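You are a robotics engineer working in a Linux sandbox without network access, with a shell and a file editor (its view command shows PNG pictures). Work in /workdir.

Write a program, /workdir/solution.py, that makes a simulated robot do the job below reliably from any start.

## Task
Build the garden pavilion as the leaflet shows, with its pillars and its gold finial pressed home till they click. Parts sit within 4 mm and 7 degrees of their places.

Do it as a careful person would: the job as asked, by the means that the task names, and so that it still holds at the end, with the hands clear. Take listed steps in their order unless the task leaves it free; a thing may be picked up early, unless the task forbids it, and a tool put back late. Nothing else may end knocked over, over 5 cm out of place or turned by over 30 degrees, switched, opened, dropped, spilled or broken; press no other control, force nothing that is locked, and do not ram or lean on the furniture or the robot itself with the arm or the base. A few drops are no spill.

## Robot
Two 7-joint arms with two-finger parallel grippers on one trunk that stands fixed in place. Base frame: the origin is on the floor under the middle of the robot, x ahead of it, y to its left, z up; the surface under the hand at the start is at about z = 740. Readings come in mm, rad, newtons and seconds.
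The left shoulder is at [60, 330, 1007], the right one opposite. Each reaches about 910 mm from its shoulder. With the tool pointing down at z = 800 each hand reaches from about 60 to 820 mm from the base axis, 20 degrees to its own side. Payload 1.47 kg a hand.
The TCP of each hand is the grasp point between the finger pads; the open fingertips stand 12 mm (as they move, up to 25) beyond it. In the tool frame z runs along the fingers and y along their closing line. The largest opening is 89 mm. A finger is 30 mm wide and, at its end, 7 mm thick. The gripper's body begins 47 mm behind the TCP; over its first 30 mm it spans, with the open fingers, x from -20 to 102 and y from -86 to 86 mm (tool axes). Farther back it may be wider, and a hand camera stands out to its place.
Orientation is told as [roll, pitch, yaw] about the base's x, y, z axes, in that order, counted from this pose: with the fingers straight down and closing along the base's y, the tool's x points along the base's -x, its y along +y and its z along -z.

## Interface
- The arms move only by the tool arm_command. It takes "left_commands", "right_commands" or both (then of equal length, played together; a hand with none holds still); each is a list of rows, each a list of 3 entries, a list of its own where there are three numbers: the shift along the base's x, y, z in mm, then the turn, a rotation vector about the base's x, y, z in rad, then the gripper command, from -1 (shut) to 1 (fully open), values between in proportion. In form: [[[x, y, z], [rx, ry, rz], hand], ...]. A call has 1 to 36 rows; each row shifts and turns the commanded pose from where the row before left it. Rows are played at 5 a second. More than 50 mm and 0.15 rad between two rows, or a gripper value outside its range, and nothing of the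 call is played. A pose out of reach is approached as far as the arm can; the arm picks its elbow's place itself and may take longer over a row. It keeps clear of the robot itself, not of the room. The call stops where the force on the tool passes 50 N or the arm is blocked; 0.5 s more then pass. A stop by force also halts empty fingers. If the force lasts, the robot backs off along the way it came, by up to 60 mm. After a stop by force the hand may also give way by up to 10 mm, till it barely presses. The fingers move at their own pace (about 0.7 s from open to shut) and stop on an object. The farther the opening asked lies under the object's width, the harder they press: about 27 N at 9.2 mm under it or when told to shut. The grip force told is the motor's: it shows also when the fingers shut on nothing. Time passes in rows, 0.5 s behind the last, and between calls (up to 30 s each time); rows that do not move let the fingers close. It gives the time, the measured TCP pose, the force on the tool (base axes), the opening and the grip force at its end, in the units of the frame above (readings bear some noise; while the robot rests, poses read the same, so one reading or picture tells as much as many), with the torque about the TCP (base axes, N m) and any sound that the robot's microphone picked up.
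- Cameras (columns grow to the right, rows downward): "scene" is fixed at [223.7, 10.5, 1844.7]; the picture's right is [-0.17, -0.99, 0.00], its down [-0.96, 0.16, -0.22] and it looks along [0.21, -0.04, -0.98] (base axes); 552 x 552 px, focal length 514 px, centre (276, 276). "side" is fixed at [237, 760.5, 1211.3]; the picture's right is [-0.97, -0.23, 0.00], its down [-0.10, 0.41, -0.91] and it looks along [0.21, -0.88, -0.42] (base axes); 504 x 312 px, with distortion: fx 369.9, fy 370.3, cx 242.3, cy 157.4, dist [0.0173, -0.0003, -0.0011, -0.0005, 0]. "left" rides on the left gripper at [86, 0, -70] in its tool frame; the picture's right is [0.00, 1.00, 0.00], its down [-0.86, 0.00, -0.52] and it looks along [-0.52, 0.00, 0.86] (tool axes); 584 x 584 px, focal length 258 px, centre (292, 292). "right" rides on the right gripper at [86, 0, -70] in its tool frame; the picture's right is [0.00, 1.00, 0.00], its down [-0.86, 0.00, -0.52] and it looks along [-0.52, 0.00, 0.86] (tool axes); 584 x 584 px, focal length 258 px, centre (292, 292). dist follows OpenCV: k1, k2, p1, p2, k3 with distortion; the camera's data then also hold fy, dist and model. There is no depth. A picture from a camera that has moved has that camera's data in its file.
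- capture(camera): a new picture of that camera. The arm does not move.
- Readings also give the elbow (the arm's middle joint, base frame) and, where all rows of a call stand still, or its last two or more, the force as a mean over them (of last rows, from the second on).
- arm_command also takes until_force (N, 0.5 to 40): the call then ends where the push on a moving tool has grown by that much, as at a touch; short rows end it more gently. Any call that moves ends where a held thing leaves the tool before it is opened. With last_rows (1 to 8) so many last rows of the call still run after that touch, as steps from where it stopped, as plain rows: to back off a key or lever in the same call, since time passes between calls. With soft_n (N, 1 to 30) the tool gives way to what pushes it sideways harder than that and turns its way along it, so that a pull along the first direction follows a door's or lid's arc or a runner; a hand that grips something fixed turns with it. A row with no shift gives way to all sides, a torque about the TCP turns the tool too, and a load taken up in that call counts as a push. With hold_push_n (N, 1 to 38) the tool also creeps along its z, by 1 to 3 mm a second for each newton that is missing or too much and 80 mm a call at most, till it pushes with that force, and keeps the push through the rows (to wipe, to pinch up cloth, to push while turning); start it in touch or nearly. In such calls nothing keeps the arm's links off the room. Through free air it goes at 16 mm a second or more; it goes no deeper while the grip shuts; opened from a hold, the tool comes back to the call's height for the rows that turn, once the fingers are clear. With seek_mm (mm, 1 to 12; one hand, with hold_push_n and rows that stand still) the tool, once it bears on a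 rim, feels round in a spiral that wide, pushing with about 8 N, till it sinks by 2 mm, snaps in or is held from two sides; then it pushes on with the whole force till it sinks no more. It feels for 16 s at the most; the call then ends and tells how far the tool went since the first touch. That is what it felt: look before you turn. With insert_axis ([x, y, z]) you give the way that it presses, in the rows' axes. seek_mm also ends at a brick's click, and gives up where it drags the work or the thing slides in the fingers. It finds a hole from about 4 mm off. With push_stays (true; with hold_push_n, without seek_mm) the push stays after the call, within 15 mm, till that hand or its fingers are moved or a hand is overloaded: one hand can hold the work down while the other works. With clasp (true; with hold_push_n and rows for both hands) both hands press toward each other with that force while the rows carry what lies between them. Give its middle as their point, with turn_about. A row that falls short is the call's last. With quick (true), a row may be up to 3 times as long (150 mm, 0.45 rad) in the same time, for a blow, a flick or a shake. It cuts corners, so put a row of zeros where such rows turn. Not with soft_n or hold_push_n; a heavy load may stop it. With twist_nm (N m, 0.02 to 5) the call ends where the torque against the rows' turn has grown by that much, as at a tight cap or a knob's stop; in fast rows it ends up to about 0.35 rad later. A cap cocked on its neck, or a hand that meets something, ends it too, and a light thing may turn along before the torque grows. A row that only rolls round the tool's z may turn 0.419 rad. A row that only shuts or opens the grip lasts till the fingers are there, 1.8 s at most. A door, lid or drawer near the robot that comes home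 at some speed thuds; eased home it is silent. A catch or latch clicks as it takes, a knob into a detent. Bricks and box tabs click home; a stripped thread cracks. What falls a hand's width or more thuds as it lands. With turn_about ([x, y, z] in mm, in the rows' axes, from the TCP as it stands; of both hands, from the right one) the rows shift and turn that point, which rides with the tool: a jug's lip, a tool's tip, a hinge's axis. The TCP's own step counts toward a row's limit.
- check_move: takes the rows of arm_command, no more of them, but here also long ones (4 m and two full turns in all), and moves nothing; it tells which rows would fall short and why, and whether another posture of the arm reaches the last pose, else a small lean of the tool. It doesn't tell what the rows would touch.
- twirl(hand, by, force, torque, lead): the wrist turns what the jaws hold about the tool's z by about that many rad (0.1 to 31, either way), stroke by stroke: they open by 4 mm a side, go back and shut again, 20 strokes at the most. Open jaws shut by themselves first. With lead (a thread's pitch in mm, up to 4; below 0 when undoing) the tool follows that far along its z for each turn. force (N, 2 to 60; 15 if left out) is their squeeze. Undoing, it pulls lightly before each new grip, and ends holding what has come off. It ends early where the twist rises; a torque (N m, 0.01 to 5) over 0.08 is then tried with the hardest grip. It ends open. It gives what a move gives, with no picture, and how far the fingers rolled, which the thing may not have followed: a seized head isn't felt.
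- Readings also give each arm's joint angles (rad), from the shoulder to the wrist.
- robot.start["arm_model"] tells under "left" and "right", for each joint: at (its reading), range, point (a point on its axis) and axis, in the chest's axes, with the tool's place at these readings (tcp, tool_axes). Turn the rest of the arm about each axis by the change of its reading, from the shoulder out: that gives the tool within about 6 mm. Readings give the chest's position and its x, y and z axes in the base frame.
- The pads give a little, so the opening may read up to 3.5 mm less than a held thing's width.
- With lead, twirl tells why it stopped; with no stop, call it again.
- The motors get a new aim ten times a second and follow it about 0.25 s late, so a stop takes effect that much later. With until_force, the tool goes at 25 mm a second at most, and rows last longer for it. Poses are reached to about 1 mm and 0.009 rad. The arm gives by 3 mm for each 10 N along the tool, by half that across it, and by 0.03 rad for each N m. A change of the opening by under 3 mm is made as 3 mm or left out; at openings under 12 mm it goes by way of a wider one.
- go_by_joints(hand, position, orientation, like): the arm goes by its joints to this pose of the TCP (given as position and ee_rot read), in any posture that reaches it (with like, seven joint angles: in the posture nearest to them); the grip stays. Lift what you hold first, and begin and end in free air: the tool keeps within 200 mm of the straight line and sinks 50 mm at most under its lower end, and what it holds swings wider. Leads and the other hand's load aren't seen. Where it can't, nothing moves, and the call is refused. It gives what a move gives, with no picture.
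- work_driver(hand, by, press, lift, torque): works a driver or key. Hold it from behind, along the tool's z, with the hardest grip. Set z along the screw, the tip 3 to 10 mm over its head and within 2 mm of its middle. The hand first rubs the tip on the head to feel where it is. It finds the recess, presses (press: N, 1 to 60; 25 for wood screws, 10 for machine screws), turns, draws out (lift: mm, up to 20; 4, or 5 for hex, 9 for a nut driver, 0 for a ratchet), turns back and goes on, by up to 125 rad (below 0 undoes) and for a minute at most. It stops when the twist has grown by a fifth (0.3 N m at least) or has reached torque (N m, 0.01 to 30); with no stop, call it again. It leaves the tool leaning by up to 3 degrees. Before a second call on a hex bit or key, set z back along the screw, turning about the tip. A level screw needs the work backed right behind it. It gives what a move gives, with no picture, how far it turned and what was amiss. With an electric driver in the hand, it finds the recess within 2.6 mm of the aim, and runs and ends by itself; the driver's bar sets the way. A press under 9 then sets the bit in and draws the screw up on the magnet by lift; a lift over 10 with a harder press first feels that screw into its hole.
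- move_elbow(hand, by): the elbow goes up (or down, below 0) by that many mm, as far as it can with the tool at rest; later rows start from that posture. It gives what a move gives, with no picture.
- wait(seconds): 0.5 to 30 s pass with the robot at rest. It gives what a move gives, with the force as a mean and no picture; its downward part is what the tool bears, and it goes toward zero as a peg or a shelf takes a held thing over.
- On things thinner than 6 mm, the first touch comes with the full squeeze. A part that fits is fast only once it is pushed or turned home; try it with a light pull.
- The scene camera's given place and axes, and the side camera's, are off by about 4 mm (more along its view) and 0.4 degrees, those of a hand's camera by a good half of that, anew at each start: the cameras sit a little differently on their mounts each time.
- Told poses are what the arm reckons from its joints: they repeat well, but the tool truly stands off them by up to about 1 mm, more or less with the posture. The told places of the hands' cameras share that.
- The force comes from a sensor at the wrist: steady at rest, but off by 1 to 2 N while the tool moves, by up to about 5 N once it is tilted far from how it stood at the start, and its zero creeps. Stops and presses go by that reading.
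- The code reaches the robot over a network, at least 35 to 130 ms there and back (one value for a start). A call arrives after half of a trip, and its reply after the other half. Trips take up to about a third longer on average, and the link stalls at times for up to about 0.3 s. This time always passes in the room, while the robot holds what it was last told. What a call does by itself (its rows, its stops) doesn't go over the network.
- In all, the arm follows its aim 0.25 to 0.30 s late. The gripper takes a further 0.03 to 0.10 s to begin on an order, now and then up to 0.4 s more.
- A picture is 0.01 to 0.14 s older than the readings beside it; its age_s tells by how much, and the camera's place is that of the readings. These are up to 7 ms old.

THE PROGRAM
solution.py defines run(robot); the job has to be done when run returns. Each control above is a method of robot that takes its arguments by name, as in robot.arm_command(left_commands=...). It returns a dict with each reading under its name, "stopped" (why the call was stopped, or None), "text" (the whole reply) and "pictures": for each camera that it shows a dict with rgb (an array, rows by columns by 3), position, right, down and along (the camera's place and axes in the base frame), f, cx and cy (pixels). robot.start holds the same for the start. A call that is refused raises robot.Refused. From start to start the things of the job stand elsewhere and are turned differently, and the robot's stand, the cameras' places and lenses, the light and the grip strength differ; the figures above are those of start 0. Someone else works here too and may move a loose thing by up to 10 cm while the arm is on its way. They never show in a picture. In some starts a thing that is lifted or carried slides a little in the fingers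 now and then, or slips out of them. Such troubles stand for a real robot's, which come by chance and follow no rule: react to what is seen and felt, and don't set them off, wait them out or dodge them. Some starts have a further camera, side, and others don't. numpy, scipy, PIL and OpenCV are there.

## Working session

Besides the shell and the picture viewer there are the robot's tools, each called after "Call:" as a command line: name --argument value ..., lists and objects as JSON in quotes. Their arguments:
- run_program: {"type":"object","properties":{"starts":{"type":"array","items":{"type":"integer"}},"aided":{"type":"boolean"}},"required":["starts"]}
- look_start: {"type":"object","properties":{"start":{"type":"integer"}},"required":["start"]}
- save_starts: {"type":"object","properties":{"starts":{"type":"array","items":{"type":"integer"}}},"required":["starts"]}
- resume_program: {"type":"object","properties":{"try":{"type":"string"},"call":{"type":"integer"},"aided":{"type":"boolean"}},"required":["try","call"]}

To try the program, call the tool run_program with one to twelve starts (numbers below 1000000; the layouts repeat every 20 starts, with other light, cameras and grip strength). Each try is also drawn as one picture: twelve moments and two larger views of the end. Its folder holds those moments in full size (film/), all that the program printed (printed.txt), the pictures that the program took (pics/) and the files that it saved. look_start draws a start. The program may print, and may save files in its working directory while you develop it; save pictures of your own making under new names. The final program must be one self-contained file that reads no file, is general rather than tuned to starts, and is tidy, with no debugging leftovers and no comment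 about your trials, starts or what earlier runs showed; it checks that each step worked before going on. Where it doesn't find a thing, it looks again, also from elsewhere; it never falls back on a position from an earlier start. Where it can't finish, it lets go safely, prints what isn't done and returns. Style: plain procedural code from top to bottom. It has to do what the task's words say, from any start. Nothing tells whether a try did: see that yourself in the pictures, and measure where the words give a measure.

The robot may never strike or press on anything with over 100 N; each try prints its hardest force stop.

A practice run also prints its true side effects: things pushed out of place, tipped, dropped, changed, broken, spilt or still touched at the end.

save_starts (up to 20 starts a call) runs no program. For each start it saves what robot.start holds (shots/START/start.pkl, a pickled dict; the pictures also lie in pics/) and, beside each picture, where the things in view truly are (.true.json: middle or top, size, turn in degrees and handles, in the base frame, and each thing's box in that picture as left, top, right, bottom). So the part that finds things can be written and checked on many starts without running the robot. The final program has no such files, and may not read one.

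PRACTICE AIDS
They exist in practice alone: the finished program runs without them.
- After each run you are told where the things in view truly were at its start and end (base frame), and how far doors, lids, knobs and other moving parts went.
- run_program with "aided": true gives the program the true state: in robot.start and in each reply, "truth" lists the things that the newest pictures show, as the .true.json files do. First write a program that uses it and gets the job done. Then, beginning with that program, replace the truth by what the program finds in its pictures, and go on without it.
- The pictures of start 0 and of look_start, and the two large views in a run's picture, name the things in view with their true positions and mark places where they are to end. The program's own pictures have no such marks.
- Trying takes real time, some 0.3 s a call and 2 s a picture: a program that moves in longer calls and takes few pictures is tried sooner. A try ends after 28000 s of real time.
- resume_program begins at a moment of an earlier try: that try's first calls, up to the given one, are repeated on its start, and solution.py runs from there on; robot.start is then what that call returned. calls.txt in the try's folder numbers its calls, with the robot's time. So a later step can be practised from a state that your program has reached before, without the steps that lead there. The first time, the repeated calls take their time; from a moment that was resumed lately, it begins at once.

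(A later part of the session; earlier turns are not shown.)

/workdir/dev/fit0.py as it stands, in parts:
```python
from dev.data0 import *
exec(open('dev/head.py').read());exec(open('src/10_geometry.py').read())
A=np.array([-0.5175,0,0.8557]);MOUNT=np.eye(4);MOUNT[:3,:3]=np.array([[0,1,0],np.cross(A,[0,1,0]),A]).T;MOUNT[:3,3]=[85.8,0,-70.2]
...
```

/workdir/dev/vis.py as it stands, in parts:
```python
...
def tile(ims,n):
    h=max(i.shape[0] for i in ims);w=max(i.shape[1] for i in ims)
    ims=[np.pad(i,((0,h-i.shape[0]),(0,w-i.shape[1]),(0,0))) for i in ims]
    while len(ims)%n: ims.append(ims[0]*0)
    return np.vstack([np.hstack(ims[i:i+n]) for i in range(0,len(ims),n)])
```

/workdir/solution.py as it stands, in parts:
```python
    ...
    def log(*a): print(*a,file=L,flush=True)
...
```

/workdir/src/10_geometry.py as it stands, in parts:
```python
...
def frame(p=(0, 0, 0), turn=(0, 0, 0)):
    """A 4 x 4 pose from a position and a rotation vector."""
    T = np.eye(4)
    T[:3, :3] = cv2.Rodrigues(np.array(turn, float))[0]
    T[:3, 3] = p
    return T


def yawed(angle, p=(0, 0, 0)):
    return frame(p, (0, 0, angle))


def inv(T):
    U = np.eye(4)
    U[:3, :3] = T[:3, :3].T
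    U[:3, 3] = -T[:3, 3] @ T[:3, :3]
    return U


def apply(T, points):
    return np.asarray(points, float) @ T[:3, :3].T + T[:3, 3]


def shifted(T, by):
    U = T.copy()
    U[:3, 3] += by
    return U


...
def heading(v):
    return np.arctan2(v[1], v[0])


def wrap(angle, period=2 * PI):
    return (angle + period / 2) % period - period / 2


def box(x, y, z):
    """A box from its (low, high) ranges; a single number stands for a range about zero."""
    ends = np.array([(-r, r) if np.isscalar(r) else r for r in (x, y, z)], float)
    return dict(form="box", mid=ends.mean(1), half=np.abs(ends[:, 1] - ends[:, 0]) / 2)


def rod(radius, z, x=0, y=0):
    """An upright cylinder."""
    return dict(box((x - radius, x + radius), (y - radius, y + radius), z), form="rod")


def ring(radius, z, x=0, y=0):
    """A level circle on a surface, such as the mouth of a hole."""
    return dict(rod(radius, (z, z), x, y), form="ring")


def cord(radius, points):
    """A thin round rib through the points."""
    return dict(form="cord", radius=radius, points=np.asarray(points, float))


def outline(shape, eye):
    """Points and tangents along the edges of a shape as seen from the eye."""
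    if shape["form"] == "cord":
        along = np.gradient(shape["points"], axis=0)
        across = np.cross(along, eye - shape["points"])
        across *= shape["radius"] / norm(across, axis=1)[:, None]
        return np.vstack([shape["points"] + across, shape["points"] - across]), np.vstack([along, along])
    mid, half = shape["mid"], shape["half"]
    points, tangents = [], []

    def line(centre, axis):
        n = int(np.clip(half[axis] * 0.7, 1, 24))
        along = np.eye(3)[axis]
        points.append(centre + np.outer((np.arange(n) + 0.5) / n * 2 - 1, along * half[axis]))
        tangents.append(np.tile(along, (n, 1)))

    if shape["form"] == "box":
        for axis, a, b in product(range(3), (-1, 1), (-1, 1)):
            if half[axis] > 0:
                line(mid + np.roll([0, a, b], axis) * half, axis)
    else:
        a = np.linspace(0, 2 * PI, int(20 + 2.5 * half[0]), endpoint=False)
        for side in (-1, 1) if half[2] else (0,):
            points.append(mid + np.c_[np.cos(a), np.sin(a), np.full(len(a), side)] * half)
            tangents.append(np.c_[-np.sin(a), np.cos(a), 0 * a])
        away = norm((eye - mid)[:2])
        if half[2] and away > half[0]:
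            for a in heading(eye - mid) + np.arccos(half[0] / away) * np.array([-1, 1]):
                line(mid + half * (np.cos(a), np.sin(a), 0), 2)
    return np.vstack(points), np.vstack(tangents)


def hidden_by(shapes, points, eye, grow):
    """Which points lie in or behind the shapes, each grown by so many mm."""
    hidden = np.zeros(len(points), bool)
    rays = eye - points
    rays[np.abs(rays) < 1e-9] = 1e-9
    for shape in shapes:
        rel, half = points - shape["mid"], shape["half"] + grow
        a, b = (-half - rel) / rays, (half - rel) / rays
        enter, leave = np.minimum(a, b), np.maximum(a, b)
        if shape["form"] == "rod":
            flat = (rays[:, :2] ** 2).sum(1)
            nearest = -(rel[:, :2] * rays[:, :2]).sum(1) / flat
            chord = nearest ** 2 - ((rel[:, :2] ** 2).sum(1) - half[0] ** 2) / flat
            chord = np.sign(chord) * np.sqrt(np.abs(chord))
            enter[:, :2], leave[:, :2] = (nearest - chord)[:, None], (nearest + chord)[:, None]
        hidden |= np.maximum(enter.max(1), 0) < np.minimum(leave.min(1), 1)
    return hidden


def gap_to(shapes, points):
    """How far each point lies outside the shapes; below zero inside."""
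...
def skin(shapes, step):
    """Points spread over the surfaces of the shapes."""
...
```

View /tmp/a.png

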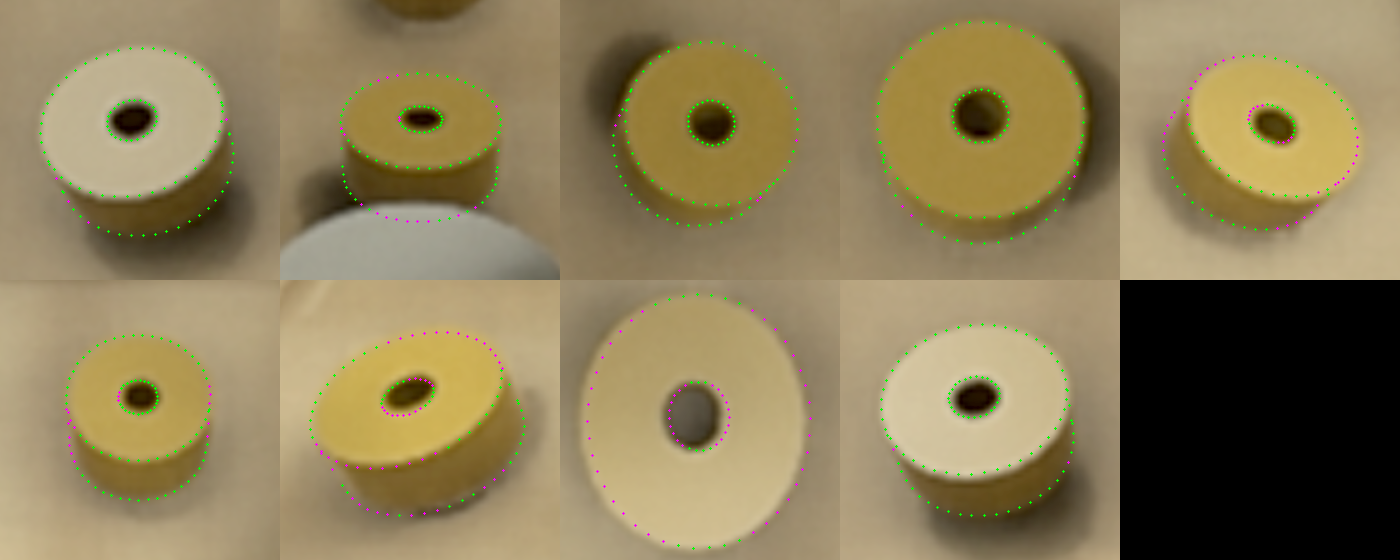

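```bash
cd /workdir; cat > src/00_head.py <<'E'
"""Builds the garden pavilion in the order of its leaflet.

The hand cameras are calibrated on the terrace. Parts are found by their colour and measured by
fitting their edges. Each part is looked at again before it is gripped and once it is in the
fingers, lowered into its place by feel, and checked there. Lengths are in mm, angles in rad.
"""
from itertools import product
from types import SimpleNamespace as Record

import cv2
import numpy as np
from numpy.linalg import norm
from scipy import ndimage
from scipy.spatial.transform import Rotation

PI = np.pi
DEG = PI / 180
UP = np.array([0.0, 0.0, 1.0])

job = Record()  # the robot, its hands, the parts found so far and the height of the bench


class Trouble(Exception):
    """A step did not work."""


E
python3 - <<'E'
s=open('src/10_geometry.py').read()
s=s.replace('''def rod(radius, z, x=0, y=0):
    """An upright cylinder."""
    return dict(box((x - radius, x + radius), (y - radius, y + radius), z), form="rod")
''','''def rod(radius, z, x=0, y=0, foot=None):
    """An upright cylinder; with another radius at its foot, a cone."""
    return dict(box((x - radius, x + radius), (y - radius, y + radius), z), form="rod", foot=foot or radius)
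''')
a=s.index('    mid, half = shape["mid"], shape["half"]\n    points, tangents');b=s.index('def hidden_by')
s=s[:a]+'''    mid, half = shape["mid"], shape["half"]
    points, tangents, lines = [], [], []
    if shape["form"] == "box":
        for axis, a, b in product(range(3), (-1, 1), (-1, 1)):
            lines.append([mid + np.roll([end, a, b], axis) * half for end in (-1, 1)])
    else:
        ends = [(mid + half[2] * UP, half[0]), (mid - half[2] * UP, shape["foot"])]
        a = np.linspace(0, 2 * PI, int(20 + 2.5 * half[0]), endpoint=False)
        for centre, radius in ends[:2 if half[2] else 1]:
            points.append(centre + radius * np.c_[np.cos(a), np.sin(a), 0 * a])
            tangents.append(np.c_[-np.sin(a), np.cos(a), 0 * a])
        if half[2]:
            to_eye = eye - ends[0][0]
            grazing = (half[0] + (half[0] - shape["foot"]) * to_eye[2] / (2 * half[2])) / (norm(to_eye[:2]) + 1e-9)
            for side in (-1, 1) if abs(grazing) < 0.9 else ():
                out = bearing(heading(to_eye) + side * np.arccos(grazing))
                lines.append([centre + radius * out for centre, radius in ends])
    for start, end in lines:
        n = int(min(norm(end - start) * 0.35, 24))
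        points.append(start + np.outer((np.arange(n) + 0.5) / max(n, 1), end - start))
        tangents.append(np.tile(end - start, (n, 1)))
    return np.vstack(points), np.vstack(tangents)


def solid(shapes):
    """The boxes and cylinders that fill the shapes; a cone becomes a pile of discs."""
    solids = []
    for shape in shapes:
        if shape["form"] == "rod" and abs(shape["foot"] - shape["half"][0]) > 0.01:
            z = shape["mid"][2] + np.linspace(-1, 1, 5) * shape["half"][2]
            r = np.linspace(shape["foot"], shape["half"][0], 5)
            solids += [rod(min(r[i:i + 2]), z[i:i + 2]) for i in range(4)]
        elif shape["form"] in ("box", "rod"):
            solids.append(shape)
    return solids


'''+s[b:]
s=s.replace('''def wrap(''','''def bearing(angle):
    return np.array([np.cos(angle), np.sin(angle), 0.0])


def lean(T):
    """The angle between a pose's z axis and the vertical."""
    return np.arccos(np.clip(T[2, 2], -1, 1))


def ramp(x, zero, one):
    return np.clip((x - zero) / (one - zero), 0, 1)


def wrap(''')
open('src/10_geometry.py','w').write(s)
E
cat > src/20_kit.py <<'E'
# ---------------------------------------------------------------- the kit and the gripper

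DECK = 24  # height of the terrace's floor
BAY = 50  # pillars and grooves stand this far from the terrace's middle; its steps face its -x
SIDES = (1, -1)
CORNERS = list(product(SIDES, SIDES))


def kind(colour, edges, folds, width=0, face=(0, 0, 0), tips=0, sink=0, bulk=(), paint=None, rests=(), flips=False):
    """Describes a kind of part, upright in its own frame.

    edges are the shapes that show in a picture, bulk is what else it fills, and paint lists the
    shapes that bear its colour. It looks the same folds times in a turn (0: round), and also upside
    down if it flips. The fingers close along its y on a face (half length, bottom, top) of this width,
    their tips best at the height tips. It sinks so far into its place. rests are the turns that lay it
    down in the other ways that it can lie.
    """
    solids = solid(edges) + list(bulk)
    points = skin(solids, 5)
    painted = solid(paint or edges)
    inside = skin([dict(s, half=np.maximum(s["half"] - 1.5, 0.1)) for s in painted], 3)
    around = skin([dict(s, half=s["half"] + 5) for s in solids], 4)
    around = around[(gap_to(solids, around) > 4) & (gap_to(painted, around) < 10)]
    pick = np.random.default_rng(0).permutation
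    return Record(colour=colour, edges=edges, solids=solids, points=points, inside=pick(inside)[:120],
                  around=pick(around)[:160], middle=(points.min(0) + points.max(0)) / 2,
                  radius=norm(np.ptp(points, axis=0)) / 2, folds=folds, flips=flips, width=width, face=face,
                  tips=tips, sink=sink, rests=[(0, 0, 0), *rests])


def ridges(inner, outer, heights):
    """The four gold ribs that run down a roof's diagonals."""
    u = np.linspace(0, 1, 14)
    r = inner + (outer - inner) * u
    z = np.polyval(np.polyfit(np.linspace(0, 1, 4), heights, 3), u)
    return [cord(1.1, np.c_[a * r, b * r, z]) for a, b in CORNERS]


def beam(colour):
    return kind(colour, [box(68, 6.9, (0, 11))] + [ring(3.4, z, s * BAY) for s in SIDES for z in (0, 11)],
                folds=2, flips=True, width=14, face=(68, 0, 11), tips=1.5, sink=20, rests=[(PI / 2, 0, 0)])


LARGE_SLOPES = [box(82, 82, (19, 23)), box(62, 62, (23, 28)), box(48, 48, (28, 34)), box(37, 37, (34, 41)),
                box(27, 27, (41, 49.5))]
SMALL_SLOPES = [box(56, 56, (9, 14)), box(40, 40, (14, 19)), box(29, 29, (19, 24)), box(20, 20, (24, 30)),
                box(12, 12, (30, 38))]
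KIT = {
    "terrace": kind("grey", [box(73.8, 73.8, (7, DECK)), box(82, 82, (0, 7)), rod(2.5, (DECK, 31))]
                    + [ring(4.8, DECK, a * BAY, b * BAY) for a, b in CORNERS]
                    + [box(29.8, (a * BAY + b * 3, a * BAY + b * 5.75), (DECK, 29.8)) for a, b in CORNERS]
                    + [box((BAY + s * 3, BAY + s * 5.75), 29.8, (DECK, 29.8)) for s in SIDES],
                    folds=1, bulk=[box((-106, -74), 30, (0, 8)), box((-96, -74), 30, (8, 16)),
                                   box((-86, -74), 30, (16, 22))],
                    paint=[box(74, 74, (21, DECK)), box(82, 82, (4, 7)), box((-106, -82), 30, (4, 7))]),
    "table": kind("grey", [rod(16.9, (18.6, 27.8)), rod(7, (0, 18.6), foot=8.8)], folds=0, width=34,
                  face=(0, 18.6, 28), tips=15, sink=7, rests=[(0, 66 * DEG, 0), (0, PI, 0)]),
    "pillar": kind("red", [rod(7.4, (0, 85)), rod(2.55, (85, 116.7)), rod(4.1, (-11.8, 0))], folds=0, width=15,
                   face=(0, 0, 85), tips=62, sink=12, paint=[rod(7.4, (0, 85))], rests=[(0, PI / 2, 0)]),
    "railing": kind("red", [box(41.4, 2.25, (0, 34))], folds=2, flips=True, width=4.8, face=(41, 0, 34), tips=20,
                    sink=6, rests=[(PI / 2, 0, 0)],
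                    paint=[box(41.4, 2.3, (29.5, 34)), box(41.4, 2.3, (0, 4.5))]
                    + [box((s * 37, s * 41.4), 2.3, (0, 34)) for s in SIDES]),
    "capital": kind("gold", [rod(10.8, (0, 12), foot=9.3), ring(3.1, 12), ring(3.1, 0)], folds=0, width=21,
                    face=(0, 0, 12), tips=1.5, sink=32, rests=[(0, 83 * DEG, 0), (0, PI, 0)]),
    "blue beam": beam("blue"),
    "green beam": beam("green"),
    "large roof": kind("teal", [box(19.7, 19.7, (49.6, 64.8))] + ridges(29, 79, (47.6, 36.8, 30.2, 32.6)), folds=4,
                       width=40, face=(20, 50, 65), tips=52, sink=18, paint=LARGE_SLOPES,
                       bulk=LARGE_SLOPES + [box(42.3, 42.3, (0, 19))]),
    "window storey": kind("red", [box(25, (s * 20.7, s * 25), (0, 30)) for s in SIDES]
                          + [box((s * 20.7, s * 25), 25, (0, 30)) for s in SIDES], folds=4, flips=True, width=50,
                          face=(25, 0, 30), tips=10, sink=15, rests=[(0, PI / 2, 0)]),
    "small roof": kind("teal", [rod(9, (41, 53)), rod(2.3, (53, 60))] + ridges(13, 53, (37.8, 27, 20, 20)), folds=4,
                       width=18, face=(0, 41, 53), tips=42.5, sink=9, paint=SMALL_SLOPES,
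                       bulk=SMALL_SLOPES + [box(20, 20, (0, 9))]),
    "finial": kind("gold", [rod(9.45, (0, 11.8), foot=9), rod(4.4, (11.8, 17.5), foot=9.45),
                            rod(0.8, (21.8, 31), foot=6.4)], folds=0, width=19, face=(0, 0, 12), tips=1.5, sink=7,
                   bulk=[rod(4.4, (17.5, 21.8))], rests=[(0, PI / 2, 0)]),
}
KIT["green beam"].sink = 9
CLICKING = ("pillar", "finial")

WIDEST = 88.9
DOWN = frame(turn=(0, PI, 0))  # the tool's axes at zero roll, pitch and yaw
MOUNT = frame((85.8, 0, -70.2), (0, -0.5439, 0)) @ yawed(PI / 2)  # the camera's nominal pose on the tool
PALM = [box(23, 54, (-80, -47)), box(32, 54, (-120, -80)), box(38, 50, (-150, -120)), rod(48, (-290, -150)),
        box((-60, -30), 18, (-122, -83)), box((30, 55), 7, (-128, -98)), box((55, 75), 7, (-112, -85))]
CAMERA_BODY = box((69, 104), 15, (-103, -66))


def fingertip(opening):
    """How far beyond the TCP the fingers end; they swing on an arc."""
    return np.sqrt(54.7 ** 2 - (35 - (WIDEST - opening) / 2) ** 2) - 30


def fingers(opening):
    tip, half = fingertip(opening), opening / 2
    return [shape for s in SIDES for shape in (
        box(16, (s * half, s * (half + 7)), (tip - 42, tip - 2.5)),
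        box(13.5, (s * half, s * (half + 7)), (tip - 3, tip)),
        box(9, (s * half, s * (half + 12)), (tip - 42, tip - 7.5)),
        box(14, (s * (half + 2), s * (half + 22)), (tip - 60, tip - 42)),
        box(13, (s * (half / 2 + 6), s * (half + 48)), (-85, tip - 58)))]


E
cat > src/30_vision.py <<'E'
# ---------------------------------------------------------------- pictures


def project(view, points):
    """Pixels of points in the base frame; those behind the camera land far outside the picture."""
    local = apply(inv(view.camera), points)
    return local[..., :2] / np.maximum(local[..., 2:], 1e-3) * view.f + view.centre


def sample(image, pixels, method=cv2.INTER_LINEAR):
    pixels = np.clip(pixels, -9, 9999).astype(np.float32)
    return cv2.remap(image, pixels[..., 0], pixels[..., 1], method)


def colour_map(view, colour):
    """For each pixel, from 0 to 1, how well it has the colour."""
    if colour not in view.maps:
        rgb = (cv2.GaussianBlur(view.rgb.astype(np.float32), (0, 0), 0.6) + 4) / (view.hand.grey + 4)
        rg, gb = np.log(rgb[..., 0] / rgb[..., 1]), np.log(rgb[..., 1] / rgb[..., 2])
        view.maps = {name: value.astype(np.float32) for name, value in dict(
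            grey=ramp(np.hypot(rg, gb), 0.2, 0.12) * ramp(rgb[..., 1], 0.25, 0.4),
            gold=ramp(gb - 1.7 * rg, 0.06, 0.2) * ramp(rg, 0, 0.08),
            red=ramp(rg - gb, 0.03, 0.25) * ramp(rg, 0.15, 0.3),
            green=ramp(rg, -0.08, -0.2) * ramp(gb + 0.5 * rg, 0, 0.06),
            teal=ramp(rg, -0.05, -0.15) * ramp(gb + 0.5 * rg, 0.1, 0.03) * ramp(gb, -0.15, -0.05),
            blue=ramp(gb, -0.1, -0.25)).items()}
    return view.maps[colour]


def in_sight(view, points, own):
    """Which points show in the picture, clear of the hand and of all parts but the own ones."""
    pixels = project(view, points)
    seen = (pixels.min(1) > 6) & (pixels[:, 0] < view.rgb.shape[1] - 7) & (pixels[:, 1] < view.rgb.shape[0] - 7)
    holds_it = any(part is view.load for part in own)
    screens = [(fingers(view.opening) + PALM, view.tool, 0.4 if holds_it else 1.5)]
    for part in job.parts:
        if not any(part is other for other in own):
            pose = view.tool @ view.load_pose if part is view.load else part.pose
            screens.append((part.kind.solids, pose, 6 if "roof" in part.name else 1))
    for shapes, pose, margin in screens:
        back = inv(pose)
        seen[seen] = ~hidden_by(shapes, apply(back, points[seen]), apply(back, view.camera[:3, 3]), margin)
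    return seen


def visible_edges(view, group):
    """Points on the visible edges of a group of (part, pose), their pixels and their normals there."""
    eye = view.camera[:3, 3]
    points, tangents = [], []
    for part, pose in group:
        for shape in part.kind.edges:
            p, t = outline(shape, apply(inv(pose), eye))
            points.append(apply(pose, p))
            tangents.append(t @ pose[:3, :3].T)
    points, tangents = np.vstack(points), np.vstack(tangents)
    seen = in_sight(view, points, [part for part, _ in group])
    for part, pose in group:
        seen[seen] = ~hidden_by(part.kind.solids, apply(inv(pose), points[seen]), apply(inv(pose), eye), -0.05)
    points, tangents = points[seen], tangents[seen]
    pixels = project(view, points)
    along = project(view, points + 1e-3 * tangents) - pixels
    return points, pixels, along[:, ::-1] * (1, -1) / (norm(along, axis=1)[:, None] + 1e-12)


def edge_profiles(view, pixels, normals, span):
    """Across each edge, in half pixels: the offsets, the slope of the light and its contrast."""
    offsets = np.arange(-span - 1, span + 1.1, 0.5)
    line = pixels[:, None] + offsets[:, None] * normals[:, None]
    along = (normals[:, ::-1] * (1, -1))[:, None]
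    light = sum(sample(view.light, line + k * along, cv2.INTER_CUBIC) for k in (-1, 0, 1)) / 3
    tone = np.maximum(light, 0.002) ** 0.45
    return offsets[1:-1], norm(light[:, 2:] - light[:, :-2], axis=2), norm(tone[:, 2:] - tone[:, :-2], axis=2)


def nearest_edges(view, pixels, normals, span):
    """How far along each normal the picture shows an edge, and how plain that is (0 to 1)."""
    offsets, slope, contrast = edge_profiles(view, pixels, normals, span)
    before, here, after, offsets = slope[:, :-2], slope[:, 1:-1], slope[:, 2:], offsets[1:-1]
    peaks = ((here > before) & (here >= after)) * contrast[:, 1:-1]
    best = np.arange(len(pixels)), (np.sqrt(peaks) * np.exp(-(offsets / span) ** 2)).argmax(1)
    between = (after - before)[best] / np.maximum((2 * here - before - after)[best], 1e-9)
    return offsets[best[1]] + 0.25 * np.clip(between, -1, 1), ramp(peaks[best], 0.012, 0.05)


def edge_motion(view, points, pixels, normals, about):
    """How far each edge moves along its normal with a shift and turn of the points in the frame about."""
    arms = points - about[:3, 3]
    moves = [np.broadcast_to(axis, points.shape) for axis in about[:3, :3].T]
    moves += [np.cross(axis, arms) for axis in about[:3, :3].T]
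    return np.array([((project(view, points + 1e-4 * m) - pixels) * normals).sum(1) * 1e4 for m in moves]).T


def robust_step(motion, offsets, weights, so_far, doubt, tolerance):
    """The change of the unknowns that puts most edges where they are seen, held back by the doubt."""
    step = np.zeros(len(doubt))
    for _ in range(6):
        w = weights / (1 + ((offsets - motion @ step) / tolerance) ** 2) ** 2
        step = np.linalg.solve(motion.T @ (motion * w[:, None]) + np.diag(doubt ** -2.0),
                               motion.T @ (w * offsets) - so_far / doubt ** 2)
    return step


def search_step(motion, contrast, so_far, doubt):
    """The change, within the doubt, that brings the most contrast under the edges."""
    contrast = ndimage.gaussian_filter1d(np.sqrt(np.minimum(contrast, 0.2)), 1.2, axis=1)
    contrast[:, [0, -1]] = contrast.mean(1)[:, None]
    rows, width = np.arange(len(contrast)), contrast.shape[1]
    steps = np.vstack([0 * doubt, job.random.normal(size=(1200, 6)) * doubt - so_far])
    for spread in (0.4, 0.2, 0.1, 0.05, 0):
        columns = np.clip(np.rint(2 * steps @ motion.T) + width // 2, 0, width - 1).astype(int)
        score = contrast[rows, columns].mean(1) - 0.002 * (((steps + so_far) / doubt) ** 2).sum(1)
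        best = steps[np.argsort(-score)[:15]]
        steps = np.vstack([best, np.repeat(best, 25, 0) + job.random.normal(size=(375, 6)) * doubt * spread])
    return steps[0]


def fit(group, views, doubt, axes=np.eye(4)):
    """Moves a group of (part, pose) as one onto the edges in the views.

    doubt tells how far the pose may be off along and about the axes. Returns the first part's
    new pose and the share of the edges that were found where they belong.
    """
    doubt = np.array(doubt, float)
    part, pose = group[0]
    about = shifted(axes, apply(pose, part.kind.middle) - axes[:3, 3])
    near = min(norm(view.camera[:3, 3] - about[:3, 3]) / view.f for view in views)
    wide = int(np.clip(2.5 * (doubt[:3].max() + doubt[3:].max() * part.kind.radius) / near, 3, 24))
    change, share = np.zeros(6), 0.0
    for span in [wide, wide // 2 + 2] * (wide > 3) + [2.5, 2, 2, 2]:
        moved = about @ frame(change[:3], change[3:]) @ inv(about)
        motion, found = [], []
        for view in views:
            points, pixels, normals = visible_edges(view, [(p, moved @ T) for p, T in group])
            if len(points) > 5:
                motion.append(edge_motion(view, points, pixels, normals, moved @ about))
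                found.append(edge_profiles(view, pixels, normals, span)[2] if span > 3
                             else np.column_stack(nearest_edges(view, pixels, normals, span)))
        if not found:
            return pose, 0.0
        motion, found = np.vstack(motion), np.vstack(found)
        if span > 3:
            some = job.random.permutation(len(found))[:500]
            change += search_step(motion[some], found[some], change, doubt)
        else:
            offsets, plain = found.T
            step = robust_step(motion, offsets, plain * min(4, 400 / len(plain)), change, doubt, span / 3)
            share = np.mean((np.abs(offsets - motion @ step) < 0.75) * plain)
            change += step
    result = about @ frame(change[:3], change[3:]) @ inv(about) @ pose
    dev_fit(group, views, doubt, axes, result, share, change)  #DEV
    return result, share


def colour_share(part, pose, views):
    """The share of the part's painted surface that shows its colour."""
    points = apply(pose, part.kind.inside)
    values = [sample(colour_map(view, part.kind.colour), project(view, points)[None])[0][in_sight(view, points, [part])]
              for view in views]
    values = np.concatenate(values)
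    return values.mean() if len(values) > 5 else 0.0


VOXEL = 2.0


def clear_of_hand(view):
    """A mask of the pixels that the hand and its load leave free."""
    if view.free is None:
        rows, columns = view.rgb.shape[:2]
        pixels = np.stack(np.meshgrid(np.arange(1.5, columns, 4), np.arange(1.5, rows, 4)), -1)
        rays = np.c_[(pixels.reshape(-1, 2) - view.centre) / view.f, np.ones(pixels.size // 2)]
        covered = np.zeros(len(rays), bool)
        screens = [(fingers(view.opening) + PALM, view.tool, 2)]
        if view.load:
            screens.append((view.load.kind.solids, view.tool @ view.load_pose, 5))
        for shapes, pose, margin in screens:
            camera = inv(pose) @ view.camera
            covered |= hidden_by(shapes, apply(camera, 400 * rays), camera[:3, 3], margin)
        view.free = cv2.resize(1 - covered.reshape(pixels.shape[:2]).astype(np.float32), (columns, rows))
    return view.free


def carve(colour, views, corner, size):
    """A grid (z, y, x) that tells how far the views agree that the colour fills each voxel."""
    layers = [np.dstack([colour_map(view, colour) * clear_of_hand(view), clear_of_hand(view)]) for view in views]
    grid = np.zeros(size[::-1], np.float32)
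    for k in range(size[2]):
        total = 0
        for view, layer in zip(views, layers):
            back = inv(view.camera)
            lens = np.array([[view.f, 0, view.centre[0]], [0, view.f, view.centre[1]], [0, 0, 1]])
            plane = lens @ np.c_[back[:3, :2] * VOXEL, apply(back, corner + k * VOXEL * UP)]
            total = total + cv2.warpPerspective(layer, plane, tuple(size[:2]),
                                                flags=cv2.INTER_LINEAR | cv2.WARP_INVERSE_MAP)
        grid[k] = (total[..., 0] / np.maximum(total[..., 1], 2)) ** 2
    return grid


def best_poses(kind, grid, corner, seeds):
    """For each way that the kind can lie, the pose through the seeds that fills the grid best."""
    def filled(turns, places, points):
        cells = np.rint((points @ turns.transpose(0, 2, 1) + (places - corner)[:, None]) / VOXEL).astype(int)
        return grid.take(np.ravel_multi_index(cells.T[::-1], grid.shape, mode="clip")).mean(0)

    inside, around = kind.inside - kind.middle, kind.around - kind.middle
    results = []
    for rest in kind.rests:
        n = 900
        turns = (Rotation.from_rotvec(job.random.uniform(-PI, PI, (n, 1)) * UP) * Rotation.from_rotvec(rest)).as_matrix()
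        places = job.random.choice(seeds, n) - np.einsum("nij,nj->ni", turns, job.random.choice(inside, n))
        lowest = job.bench - apply(frame(turn=rest), kind.points - kind.middle)[:, 2].min()
        places[::2, 2] = lowest + 4
        for spread in (6, 4, 3, 2, 1.5, 1, 0.6, 0):
            places[:, 2] = np.maximum(places[:, 2], lowest - 1)
            score = filled(turns, places, inside) - filled(turns, places, around)
            best = np.argsort(-score)[:12]
            top, noise = score[best[0]], job.random.normal(size=(300, 4)) * spread
            noise[::25] = 0
            places = np.repeat(places[best], 25, 0) + noise[:, :3]
            turns = Rotation.from_rotvec(noise[:, 3:] * UP * 1.5 / kind.radius).as_matrix() @ np.repeat(turns[best], 25, 0)
        pose = np.eye(4)
        pose[:3, :3], pose[:3, 3] = turns[0], places[0] - turns[0] @ kind.middle
        results.append((top, pose))
    return results


def new_part(name, pose):
    return Record(name=name, kind=KIT[name], pose=pose, built=False, failures=0)


def middle_of(part):
    return apply(part.pose, part.kind.middle)


def find(names, views, centre, radius):
    """Adds to the known parts all others of these kinds that the views show round the centre."""
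    corner = np.array([centre[0] - radius, centre[1] - radius, job.bench - 6])
    size = [int(2 * radius / VOXEL)] * 2 + [60]
    for colour in ("teal", "grey", "blue", "green", "red", "gold"):
        wanted = [name for name in names if KIT[name].colour == colour]
        if not wanted:
            continue
        grid = carve(colour, views, corner, size)
        cells = np.argwhere(grid > 0.55)
        labels = ndimage.label(ndimage.binary_dilation(grid.max(0) > 0.55, iterations=2))[0][cells[:, 1], cells[:, 2]]
        for label in np.unique(labels):
            seeds = corner + VOXEL * cells[labels == label][:, ::-1]
            fresh = job.parts
            while True:
                for part in fresh:
                    margin = 12 if "roof" in part.name else 7 if part.kind.colour == colour else 3
                    seeds = seeds[gap_to(part.kind.solids, apply(inv(part.pose), seeds)) > margin]
                if len(seeds) < 50:
                    break
                guesses = [(score, name, pose) for name in wanted
                           for score, pose in best_poses(KIT[name], grid, corner, seeds)]
                floor = max(0.2, 0.7 * max(score for score, _, _ in guesses))
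                checked = []
                for score, name, pose in guesses:
                    if score >= floor:
                        part = new_part(name, pose)
                        part.pose, share = fit([(part, pose)], views, (1.5, 1.5, 2, 0.03, 0.03, 0.04))
                        checked.append((share + score / 2, share, part))
                        note("  guess", name, round(score, 2), round(share, 2), part.pose[:3, 3], round(lean(part.pose) / DEG))  #DEV
                _, share, part = max(checked, key=lambda entry: entry[0], default=(0, 0, None))
                if share < 0.42:
                    break
                note("found", part.name, round(share, 2), part.pose[:3, 3], round(lean(part.pose) / DEG))  #DEV
                job.parts.append(part)
                fresh = [part]


E
cat > dev/hooks.py <<'E'
import pickle, time, os
np.set_printoptions(suppress=True, precision=2, linewidth=200)
DEV = Record(log=None, fits=[], views=[], calls=0, t0=time.time())
def note(*a):
    if DEV.log is None: DEV.log = open('log.txt', 'w')
    print(f'[{DEV.calls}]', *[round(float(x), 3) if isinstance(x, (float, np.floating)) else x for x in a], file=DEV.log, flush=True)
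def dev_fit(group, views, doubt, axes, result, share, change):
    DEV.fits.append(dict(call=DEV.calls, group=[(id(p), p.name, T) for p, T in group], views=[v.index for v in views], cams=[(v.camera, v.tool) for v in views], doubt=doubt, axes=axes, result=result, share=share, change=change, parts=[(id(p), p.name, p.pose) for p in job.parts]))
def dev_view(view):
    view.index = len(DEV.views); view.call = DEV.calls; DEV.views.append(view)
    for v in DEV.views[:-24]: v.maps = {}; v.free = None
def dev_save():
    V = [dict(call=v.call, png=cv2.imencode('.png', v.rgb)[1], camera=v.camera, tool=v.tool, f=v.f, centre=v.centre, opening=v.opening, hand=v.hand.name, grey=v.hand.grey, load=v.load and (id(v.load), v.load.name), load_pose=v.load_pose) for v in DEV.views]
    pickle.dump(dict(views=V, fits=DEV.fits, bench=job.bench), open('dev.pkl', 'wb'))
E
cat > dev/t_find.py <<'E'
from dev.data0 import P2,P3,P4,tag,tile
import sys
for f in('src/00_head.py','src/10_geometry.py','src/20_kit.py','src/30_vision.py','dev/hooks.py'): exec(open(f).read())
DEV.log=sys.stdout
def mk(c):
    T=np.eye(4);T[:3,:3]=np.array([c['right'],c['down'],c['along']]).T;T[:3,3]=c['position']
    v=Record(camera=T,tool=T@inv(MOUNT),f=c['f'],centre=np.array([291.5,291.5]),rgb=c['rgb'],light=((c['rgb']/255.)**2.2).astype('f'),maps={},free=None,opening=88.7,load=None,load_pose=None,hand=Record(grey=np.array([156,150,132.])),index=0);return v
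job.bench=740;job.random=np.random.default_rng(0);job.parts=[]
t=time.time()
find(['terrace'],[mk(c) for c in tag('terrace',P4)[:8:2]],(450,-100),300);print(time.time()-t)
names=[n for n in KIT if n!='terrace']
find(names,[mk(c) for c in tag('beam')+tag('pillar')[:4]],(500,100),250);print(time.time()-t)
find(names,[mk(c) for c in tag('sroof')+tag('lroof')[:4]],(500,-450),250);print(time.time()-t)
E
python3 -m dev.t_find
```

```text
[0]   guess terrace 0.29 0.06 [ 481.4  -190.77  750.24] 0
[0]   guess terrace 0.44 0.93 [ 539.18 -183.33  740.11] 0
[0] found terrace 0.93 [ 539.18 -183.33  740.11] 0
[0]   guess terrace 0.44 0.0 [ 541.84 -182.28  745.98] 0
2.6092145442962646
[0]   guess large roof 0.53 0.23 [ 787.02 -186.87  760.14] 1
[0]   guess small roof 0.6 0.38 [ 781.5  -181.44  773.66] 1
[0]   guess table 0.35 0.27 [ 601.29 -102.32  740.13] 2
[0]   guess table 0.44 0.21 [619.21 -91.91 746.  ] 66
[0]   guess table 0.48 0.42 [ 444.94 -166.84  769.44] 179
[0]   guess table 0.4 0.32 [749.25  23.03 741.51] 1
[0]   guess table 0.47 0.25 [738.38  38.05 747.32] 65
[0]   guess table 0.38 0.13 [746.71 -72.72 842.34] 179
[0]   guess table 0.59 0.72 [384.99   6.62 745.92] 1
[0]   guess table 0.57 0.19 [385.77 -13.19 764.36] 67
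[0]   guess table 0.61 0.46 [384.29   6.3  792.38] 179
[0] found table 0.72 [384.99   6.62 745.92] 1
[0]   guess table 0.58 0.0 [383.91   6.35 750.23] 0
[0]   guess table 0.57 0.16 [389.14 -10.38 765.55] 64
[0]   guess table 0.59 0.12 [382.81   6.75 794.43] 179
[0]   guess table 0.2 0.14 [430.19  91.62 845.19] 1
[0]   guess table 0.22 0.14 [433.8  100.97 847.28] 66
[0]   guess table 0.21 0.18 [424.87  89.84 873.78] 179
[0]   guess table 0.35 0.12 [331.53 192.89 745.02] 66
[0]   guess table 0.45 0.12 [292.95 203.34 768.06] 179
[0]   guess table 0.38 0.21 [361.23 348.24 767.24] 2
[0]   guess table 0.4 0.22 [395.44 266.34 804.09] 66
[0]   guess table 0.46 0.19 [383.91 253.53 832.4 ] 180
[0]   guess table 0.31 0.21 [405.53 196.18 841.5 ] 178
[0]   guess table 0.33 0.2 [698.9  365.6  819.03] 1
[0]   guess table 0.32 0.18 [703.02 365.73 838.39] 67
[0]   guess table 0.3 0.2 [701.98 377.48 860.94] 178
[0]   guess blue beam 0.73 0.71 [503.31  32.8  746.09] 0
[0]   guess blue beam 0.67 0.4 [503.48  39.41 750.26] 90
[0] found blue beam 0.71 [503.31  32.8  746.09] 0
[0]   guess blue beam 0.73 0.0 [501.66  32.89 749.12] 0
[0]   guess blue beam 0.67 0.36 [504.28  39.95 754.48] 90
[0]   guess blue beam 0.6 0.26 [478.05  33.26 746.37] 0
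[0]   guess blue beam 0.66 0.35 [502.52  28.81 753.9 ] 90
[0]   guess blue beam 0.73 0.67 [505.05 108.58 746.1 ] 0
[0]   guess blue beam 0.66 0.36 [505.29 115.23 750.53] 89
[0] found blue beam 0.67 [505.05 108.58 746.1 ] 0
[0]   guess blue beam 0.73 0.0 [504.12 109.08 749.  ] 0
[0]   guess blue beam 0.66 0.0 [504.18 114.79 752.85] 90
[0]   guess green beam 0.71 0.76 [502.5   -5.23 746.09] 0
[0]   guess green beam 0.64 0.35 [502.08  -8.43 752.79] 91
[0] found green beam 0.76 [502.5   -5.23 746.09] 0
[0]   guess green beam 0.71 0.0 [501.57  -4.84 749.05] 0
[0]   guess green beam 0.64 0.6 [502.27 -12.92 751.81] 91
[0] found green beam 0.6 [502.27 -12.92 751.81] 91
[0]   guess green beam 0.71 0.0 [502.37  -5.02 749.32] 0
[0]   guess green beam 0.64 0.41 [501.76  -8.43 753.52] 92
[0]   guess green beam 0.67 0.7 [504.19  70.67 746.12] 0
[0]   guess green beam 0.62 0.38 [503.94  76.44 749.97] 90
[0] found green beam 0.7 [504.19  70.67 746.12] 0
[0]   guess green beam 0.67 0.0 [503.89  70.94 749.  ] 0
[0]   guess green beam 0.6 0.34 [504.08  65.88 752.83] 90
[0]   guess pillar 0.23 0.25 [ 736.49 -214.18  773.  ] 91
[0]   guess railing 0.3 0.27 [ 735.48 -180.39  748.48] 1
[0]   guess railing 0.23 0.27 [ 769.17 -187.65  766.3 ] 90
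[0]   guess pillar 0.68 0.62 [622.52  15.95 758.47] 1
[0] found pillar 0.62 [622.52  15.95 758.47] 1
[0]   guess pillar 0.75 0.64 [624.15  75.71 758.3 ] 1
[0] found pillar 0.64 [624.15  75.71 758.3 ] 1
[0]   guess pillar 0.65 0.66 [625.89 135.85 758.2 ] 1
[0] found pillar 0.66 [625.89 135.85 758.2 ] 1
[0]   guess pillar 0.39 0.24 [464.65 141.89 778.18] 89
[0]   guess railing 0.53 0.64 [506.18 147.56 745.63] 1
[0]   guess railing 0.39 0.28 [481.4  187.01 776.07] 89
[0] found railing 0.64 [506.18 147.56 745.63] 1
[0]   guess pillar 0.37 0.25 [550.56 189.79 778.07] 90
[0]   guess railing 0.48 0.61 [506.77 185.63 745.27] 1
[0]   guess railing 0.39 0.25 [481.01 186.19 776.81] 89
[0] found railing 0.61 [506.77 185.63 745.27] 1
[0]   guess pillar 0.64 0.74 [626.89 196.93 758.46] 0
[0] found pillar 0.74 [626.89 196.93 758.46] 0
[0]   guess pillar 0.36 0.32 [463.95 223.36 772.81] 91
[0]   guess railing 0.45 0.72 [507.96 223.27 745.32] 0
[0]   guess railing 0.4 0.26 [512.38 185.18 777.01] 91
[0] found railing 0.72 [507.96 223.27 745.32] 0
[0]   guess capital 0.8 0.78 [385.88  60.46 746.34] 1
[0]   guess capital 0.76 0.3 [380.71  58.3  753.66] 82
[0]   guess capital 0.79 0.38 [387.44  61.43 758.78] 178
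[0]   guess finial 0.73 0.31 [387.34  61.21 746.75] 1
[0]   guess finial 0.71 0.24 [379.96  57.88 753.81] 89
[0] found capital 0.78 [385.88  60.46 746.34] 1
[0]   guess capital 0.8 0.0 [387.25  61.1  748.38] 0
[0]   guess capital 0.75 0.42 [378.98  59.   752.09] 81
[0]   guess capital 0.8 0.65 [387.75  62.1  758.72] 179
[0]   guess finial 0.74 0.31 [390.16  61.83 747.38] 3
[0]   guess finial 0.71 0.18 [379.51  54.87 755.4 ] 90
[0] found capital 0.65 [387.75  62.1  758.72] 179
[0]   guess capital 0.8 0.0 [387.1   61.36 747.84] 0
[0]   guess capital 0.76 0.37 [379.41  58.62 752.3 ] 82
[0]   guess capital 0.8 0.36 [387.7   60.38 759.97] 178
[0]   guess finial 0.74 0.19 [388.72  62.3  751.44] 0
[0]   guess finial 0.71 0.21 [378.16  56.59 753.87] 88
[0]   guess capital 0.86 0.74 [387.07 112.56 746.37] 1
[0]   guess capital 0.82 0.34 [380.87 114.85 752.92] 82
[0]   guess capital 0.87 0.4 [387.29 112.39 758.57] 177
[0]   guess finial 0.79 0.34 [388.8  112.14 746.87] 1
[0]   guess finial 0.74 0.23 [380.43 112.58 753.47] 89
[0] found capital 0.74 [387.07 112.56 746.37] 1
[0]   guess capital 0.87 0.0 [386.68 113.36 746.33] 0
[0]   guess capital 0.82 0.37 [380.57 115.86 751.96] 83
[0]   guess capital 0.87 0.57 [387.9  114.79 758.48] 179
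[0]   guess finial 0.79 0.22 [388.63 112.78 745.61] 0
[0]   guess finial 0.74 0.18 [380.73 111.5  754.98] 89
[0] found capital 0.57 [387.9  114.79 758.48] 179
[0]   guess capital 0.87 0.0 [387.65 113.62 747.86] 0
[0]   guess capital 0.82 0.32 [381.44 115.87 752.38] 82
[0]   guess capital 0.86 0.0 [387.36 113.41 761.8 ] 180
[0]   guess finial 0.79 0.18 [388.53 113.12 746.65] 0
[0]   guess finial 0.74 0.16 [380.5  112.11 753.84] 90
[0]   guess capital 0.84 0.7 [388.34 164.41 746.4 ] 1
[0]   guess capital 0.83 0.3 [381.9  169.07 753.32] 82
[0]   guess capital 0.85 0.4 [388.59 164.3  758.59] 177
[0]   guess finial 0.76 0.36 [390.08 164.09 747.06] 0
[0]   guess finial 0.75 0.25 [381.65 165.9  753.12] 89
[0] found capital 0.7 [388.34 164.41 746.4 ] 1
[0]   guess capital 0.85 0.0 [389.01 164.56 748.25] 0
[0]   guess capital 0.83 0.36 [381.46 169.22 751.33] 83
[0]   guess capital 0.85 0.35 [388.76 164.36 760.3 ] 178
[0]   guess finial 0.76 0.28 [390.15 164.09 747.45] 0
[0]   guess finial 0.75 0.16 [379.69 166.33 755.  ] 89
[0]   guess capital 0.71 0.85 [461.72 304.36 740.14] 0
[0]   guess capital 0.77 0.42 [460.59 308.12 750.78] 83
[0]   guess capital 0.72 0.62 [460.91 303.72 752.18] 177
[0]   guess finial 0.66 0.51 [462.7  303.3  740.22] 2
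[0]   guess finial 0.71 0.41 [459.35 311.16 748.08] 90
[0] found capital 0.85 [461.72 304.36 740.14] 0
[0]   guess capital 0.71 0.0 [459.2  305.21 740.25] 0
[0]   guess capital 0.77 0.36 [458.04 304.09 746.67] 82
[0]   guess capital 0.71 0.49 [461.27 304.16 752.62] 179
[0]   guess finial 0.66 0.42 [459.75 305.21 739.08] 1
[0]   guess finial 0.71 0.36 [458.63 313.64 747.13] 89
[0] found capital 0.49 [461.27 304.16 752.62] 179
[0]   guess capital 0.71 0.0 [460.21 303.36 740.53] 0
[0]   guess capital 0.77 0.36 [457.97 304.11 746.44] 82
[0]   guess capital 0.7 0.54 [460.96 303.47 753.12] 179
[0]   guess finial 0.65 0.35 [460.52 299.28 733.15] 2
[0]   guess finial 0.69 0.43 [459.83 297.52 749.17] 90
[0] found capital 0.54 [460.96 303.47 753.12] 179
[0]   guess capital 0.72 0.0 [459.67 303.45 741.8 ] 0
[0]   guess capital 0.77 0.36 [457.21 306.34 743.84] 84
[0]   guess capital 0.71 0.0 [460.99 303.6  753.98] 180
[0]   guess finial 0.66 0.23 [459.37 302.78 734.  ] 1
[0]   guess finial 0.71 0.35 [459.59 311.37 748.41] 92
34.27863311767578
[0]   guess large roof 0.39 0.13 [ 428.77 -369.91  739.84] 1
[0]   guess small roof 0.34 0.17 [ 607.61 -439.04  750.86] 1
[0]   guess table 0.21 0.08 [ 315.8  -679.75  747.  ] 66
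[0]   guess table 0.22 0.15 [ 301.04 -723.98  767.62] 180
[0]   guess table 0.24 0.13 [ 329.76 -562.16  767.41] 2
[0]   guess table 0.23 0.08 [ 313.76 -571.09  778.86] 66
[0]   guess table 0.22 0.08 [ 332.91 -549.7   810.75] 179
[0]   guess table 0.51 0.32 [ 696.35 -374.87  746.91] 0
[0]   guess table 0.48 0.25 [ 687.75 -379.07  749.55] 66
[0]   guess table 0.47 0.16 [ 709.06 -377.75  817.13] 179
[0]   guess table 0.32 0.15 [ 755.7  -425.02  782.57] 1
[0]   guess table 0.33 0.23 [ 758.43 -448.74  790.27] 64
[0]   guess table 0.33 0.19 [ 758.32 -432.02  823.59] 178
[0]   guess table 0.38 0.31 [ 595.98 -234.18  742.17] 1
[0]   guess table 0.43 0.27 [ 620.68 -226.35  742.9 ] 65
[0]   guess table 0.41 0.31 [ 579.45 -316.19  840.25] 179
[0]   guess pillar 0.59 0.26 [ 660.11 -684.09  797.86] 89
[0]   guess railing 0.61 0.27 [ 676.33 -730.57  799.28] 90
[0]   guess pillar 0.34 0.2 [ 714.74 -684.49  760.18] 89
[0]   guess railing 0.33 0.48 [ 725.86 -721.9   743.35] 4
[0]   guess railing 0.33 0.31 [ 758.71 -662.29  757.64] 90
[0] found railing 0.48 [ 725.86 -721.9   743.35] 4
[0]   guess pillar 0.35 0.19 [ 713.89 -683.7   759.48] 89
[0]   guess railing 0.33 0.72 [ 727.66 -723.81  736.65] 2
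[0]   guess railing 0.27 0.16 [ 702.23 -727.11  743.34] 91
[0]   guess window storey 0.25 0.23 [ 723.82 -646.16  745.71] 0
[0] found railing 0.72 [ 727.66 -723.81  736.65] 2
[0]   guess pillar 0.41 0.16 [ 741.43 -656.3   763.09] 90
[0]   guess railing 0.33 0.51 [ 726.26 -721.57  738.96] 1
[0] found railing 0.51 [ 726.26 -721.57  738.96] 1
[0]   guess pillar 0.37 0.12 [ 797.43 -634.32  760.99] 89
[0]   guess railing 0.33 0.0 [ 729.22 -721.12  739.7 ] 0
[0]   guess railing 0.3 0.26 [ 739.87 -633.93  757.65] 89
[0]   guess pillar 0.56 0.19 [ 820.55 -639.77  761.8 ] 90
[0]   guess railing 0.4 0.26 [ 788.9  -652.02  737.05] 1
[0]   guess railing 0.43 0.23 [ 787.56 -621.23  765.89] 91
[0]   guess pillar 0.39 0.15 [ 398.06 -443.84  772.5 ] 91
[0]   guess window storey 0.56 0.72 [ 434.88 -485.36  745.81] 0
[0] found window storey 0.72 [ 434.88 -485.36  745.81] 0
[0]   guess pillar 0.4 0.12 [ 437.87 -541.32  771.64] 90
[0]   guess window storey 0.56 0.0 [ 433.84 -484.98  748.16] 0
[0]   guess pillar 0.36 0.11 [ 573.17 -504.65  753.29] 2
[0]   guess pillar 0.34 0.13 [ 583.69 -438.65  805.29] 90
[0]   guess railing 0.28 0.16 [ 550.46 -469.69  786.27] 0
[0]   guess railing 0.34 0.26 [ 582.99 -469.7   808.84] 90
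[0]   guess window storey 0.27 0.15 [ 556.66 -498.3   792.6 ] 1
[0]   guess window storey 0.3 0.14 [ 552.05 -505.43  791.24] 90
[0]   guess capital 0.89 0.4 [ 424.49 -368.28  786.27] 3
[0]   guess capital 0.82 0.34 [ 429.54 -368.13  792.24] 82
[0]   guess capital 0.89 0.47 [ 423.99 -369.09  798.79] 178
[0]   guess finial 0.83 0.44 [ 423.75 -369.29  786.95] 2
[0]   guess finial 0.77 0.31 [ 420.52 -361.55  794.76] 90
[0] found capital 0.47 [ 423.99 -369.09  798.79] 178
[0]   guess capital 0.9 0.3 [ 424.95 -370.28  785.6 ] 1
[0]   guess capital 0.82 0.32 [ 419.25 -361.8   795.03] 84
[0]   guess capital 0.89 0.0 [ 423.92 -369.85  799.9 ] 180
[0]   guess finial 0.83 0.15 [ 424.5  -368.41  786.53] 1
[0]   guess finial 0.77 0.23 [ 420.74 -361.41  795.54] 91
[0]   guess capital 0.85 0.48 [ 568.32 -348.36  745.83] 2
[0]   guess capital 0.8 0.32 [ 573.2  -345.67  752.5 ] 83
[0]   guess capital 0.83 0.48 [ 568.16 -348.6   757.7 ] 179
[0]   guess finial 0.88 0.86 [ 568.17 -348.5   745.69] 0
[0]   guess finial 0.75 0.3 [ 568.32 -341.67  751.3 ] 91
[0] found finial 0.86 [ 568.17 -348.5   745.69] 0
59.44255018234253
```

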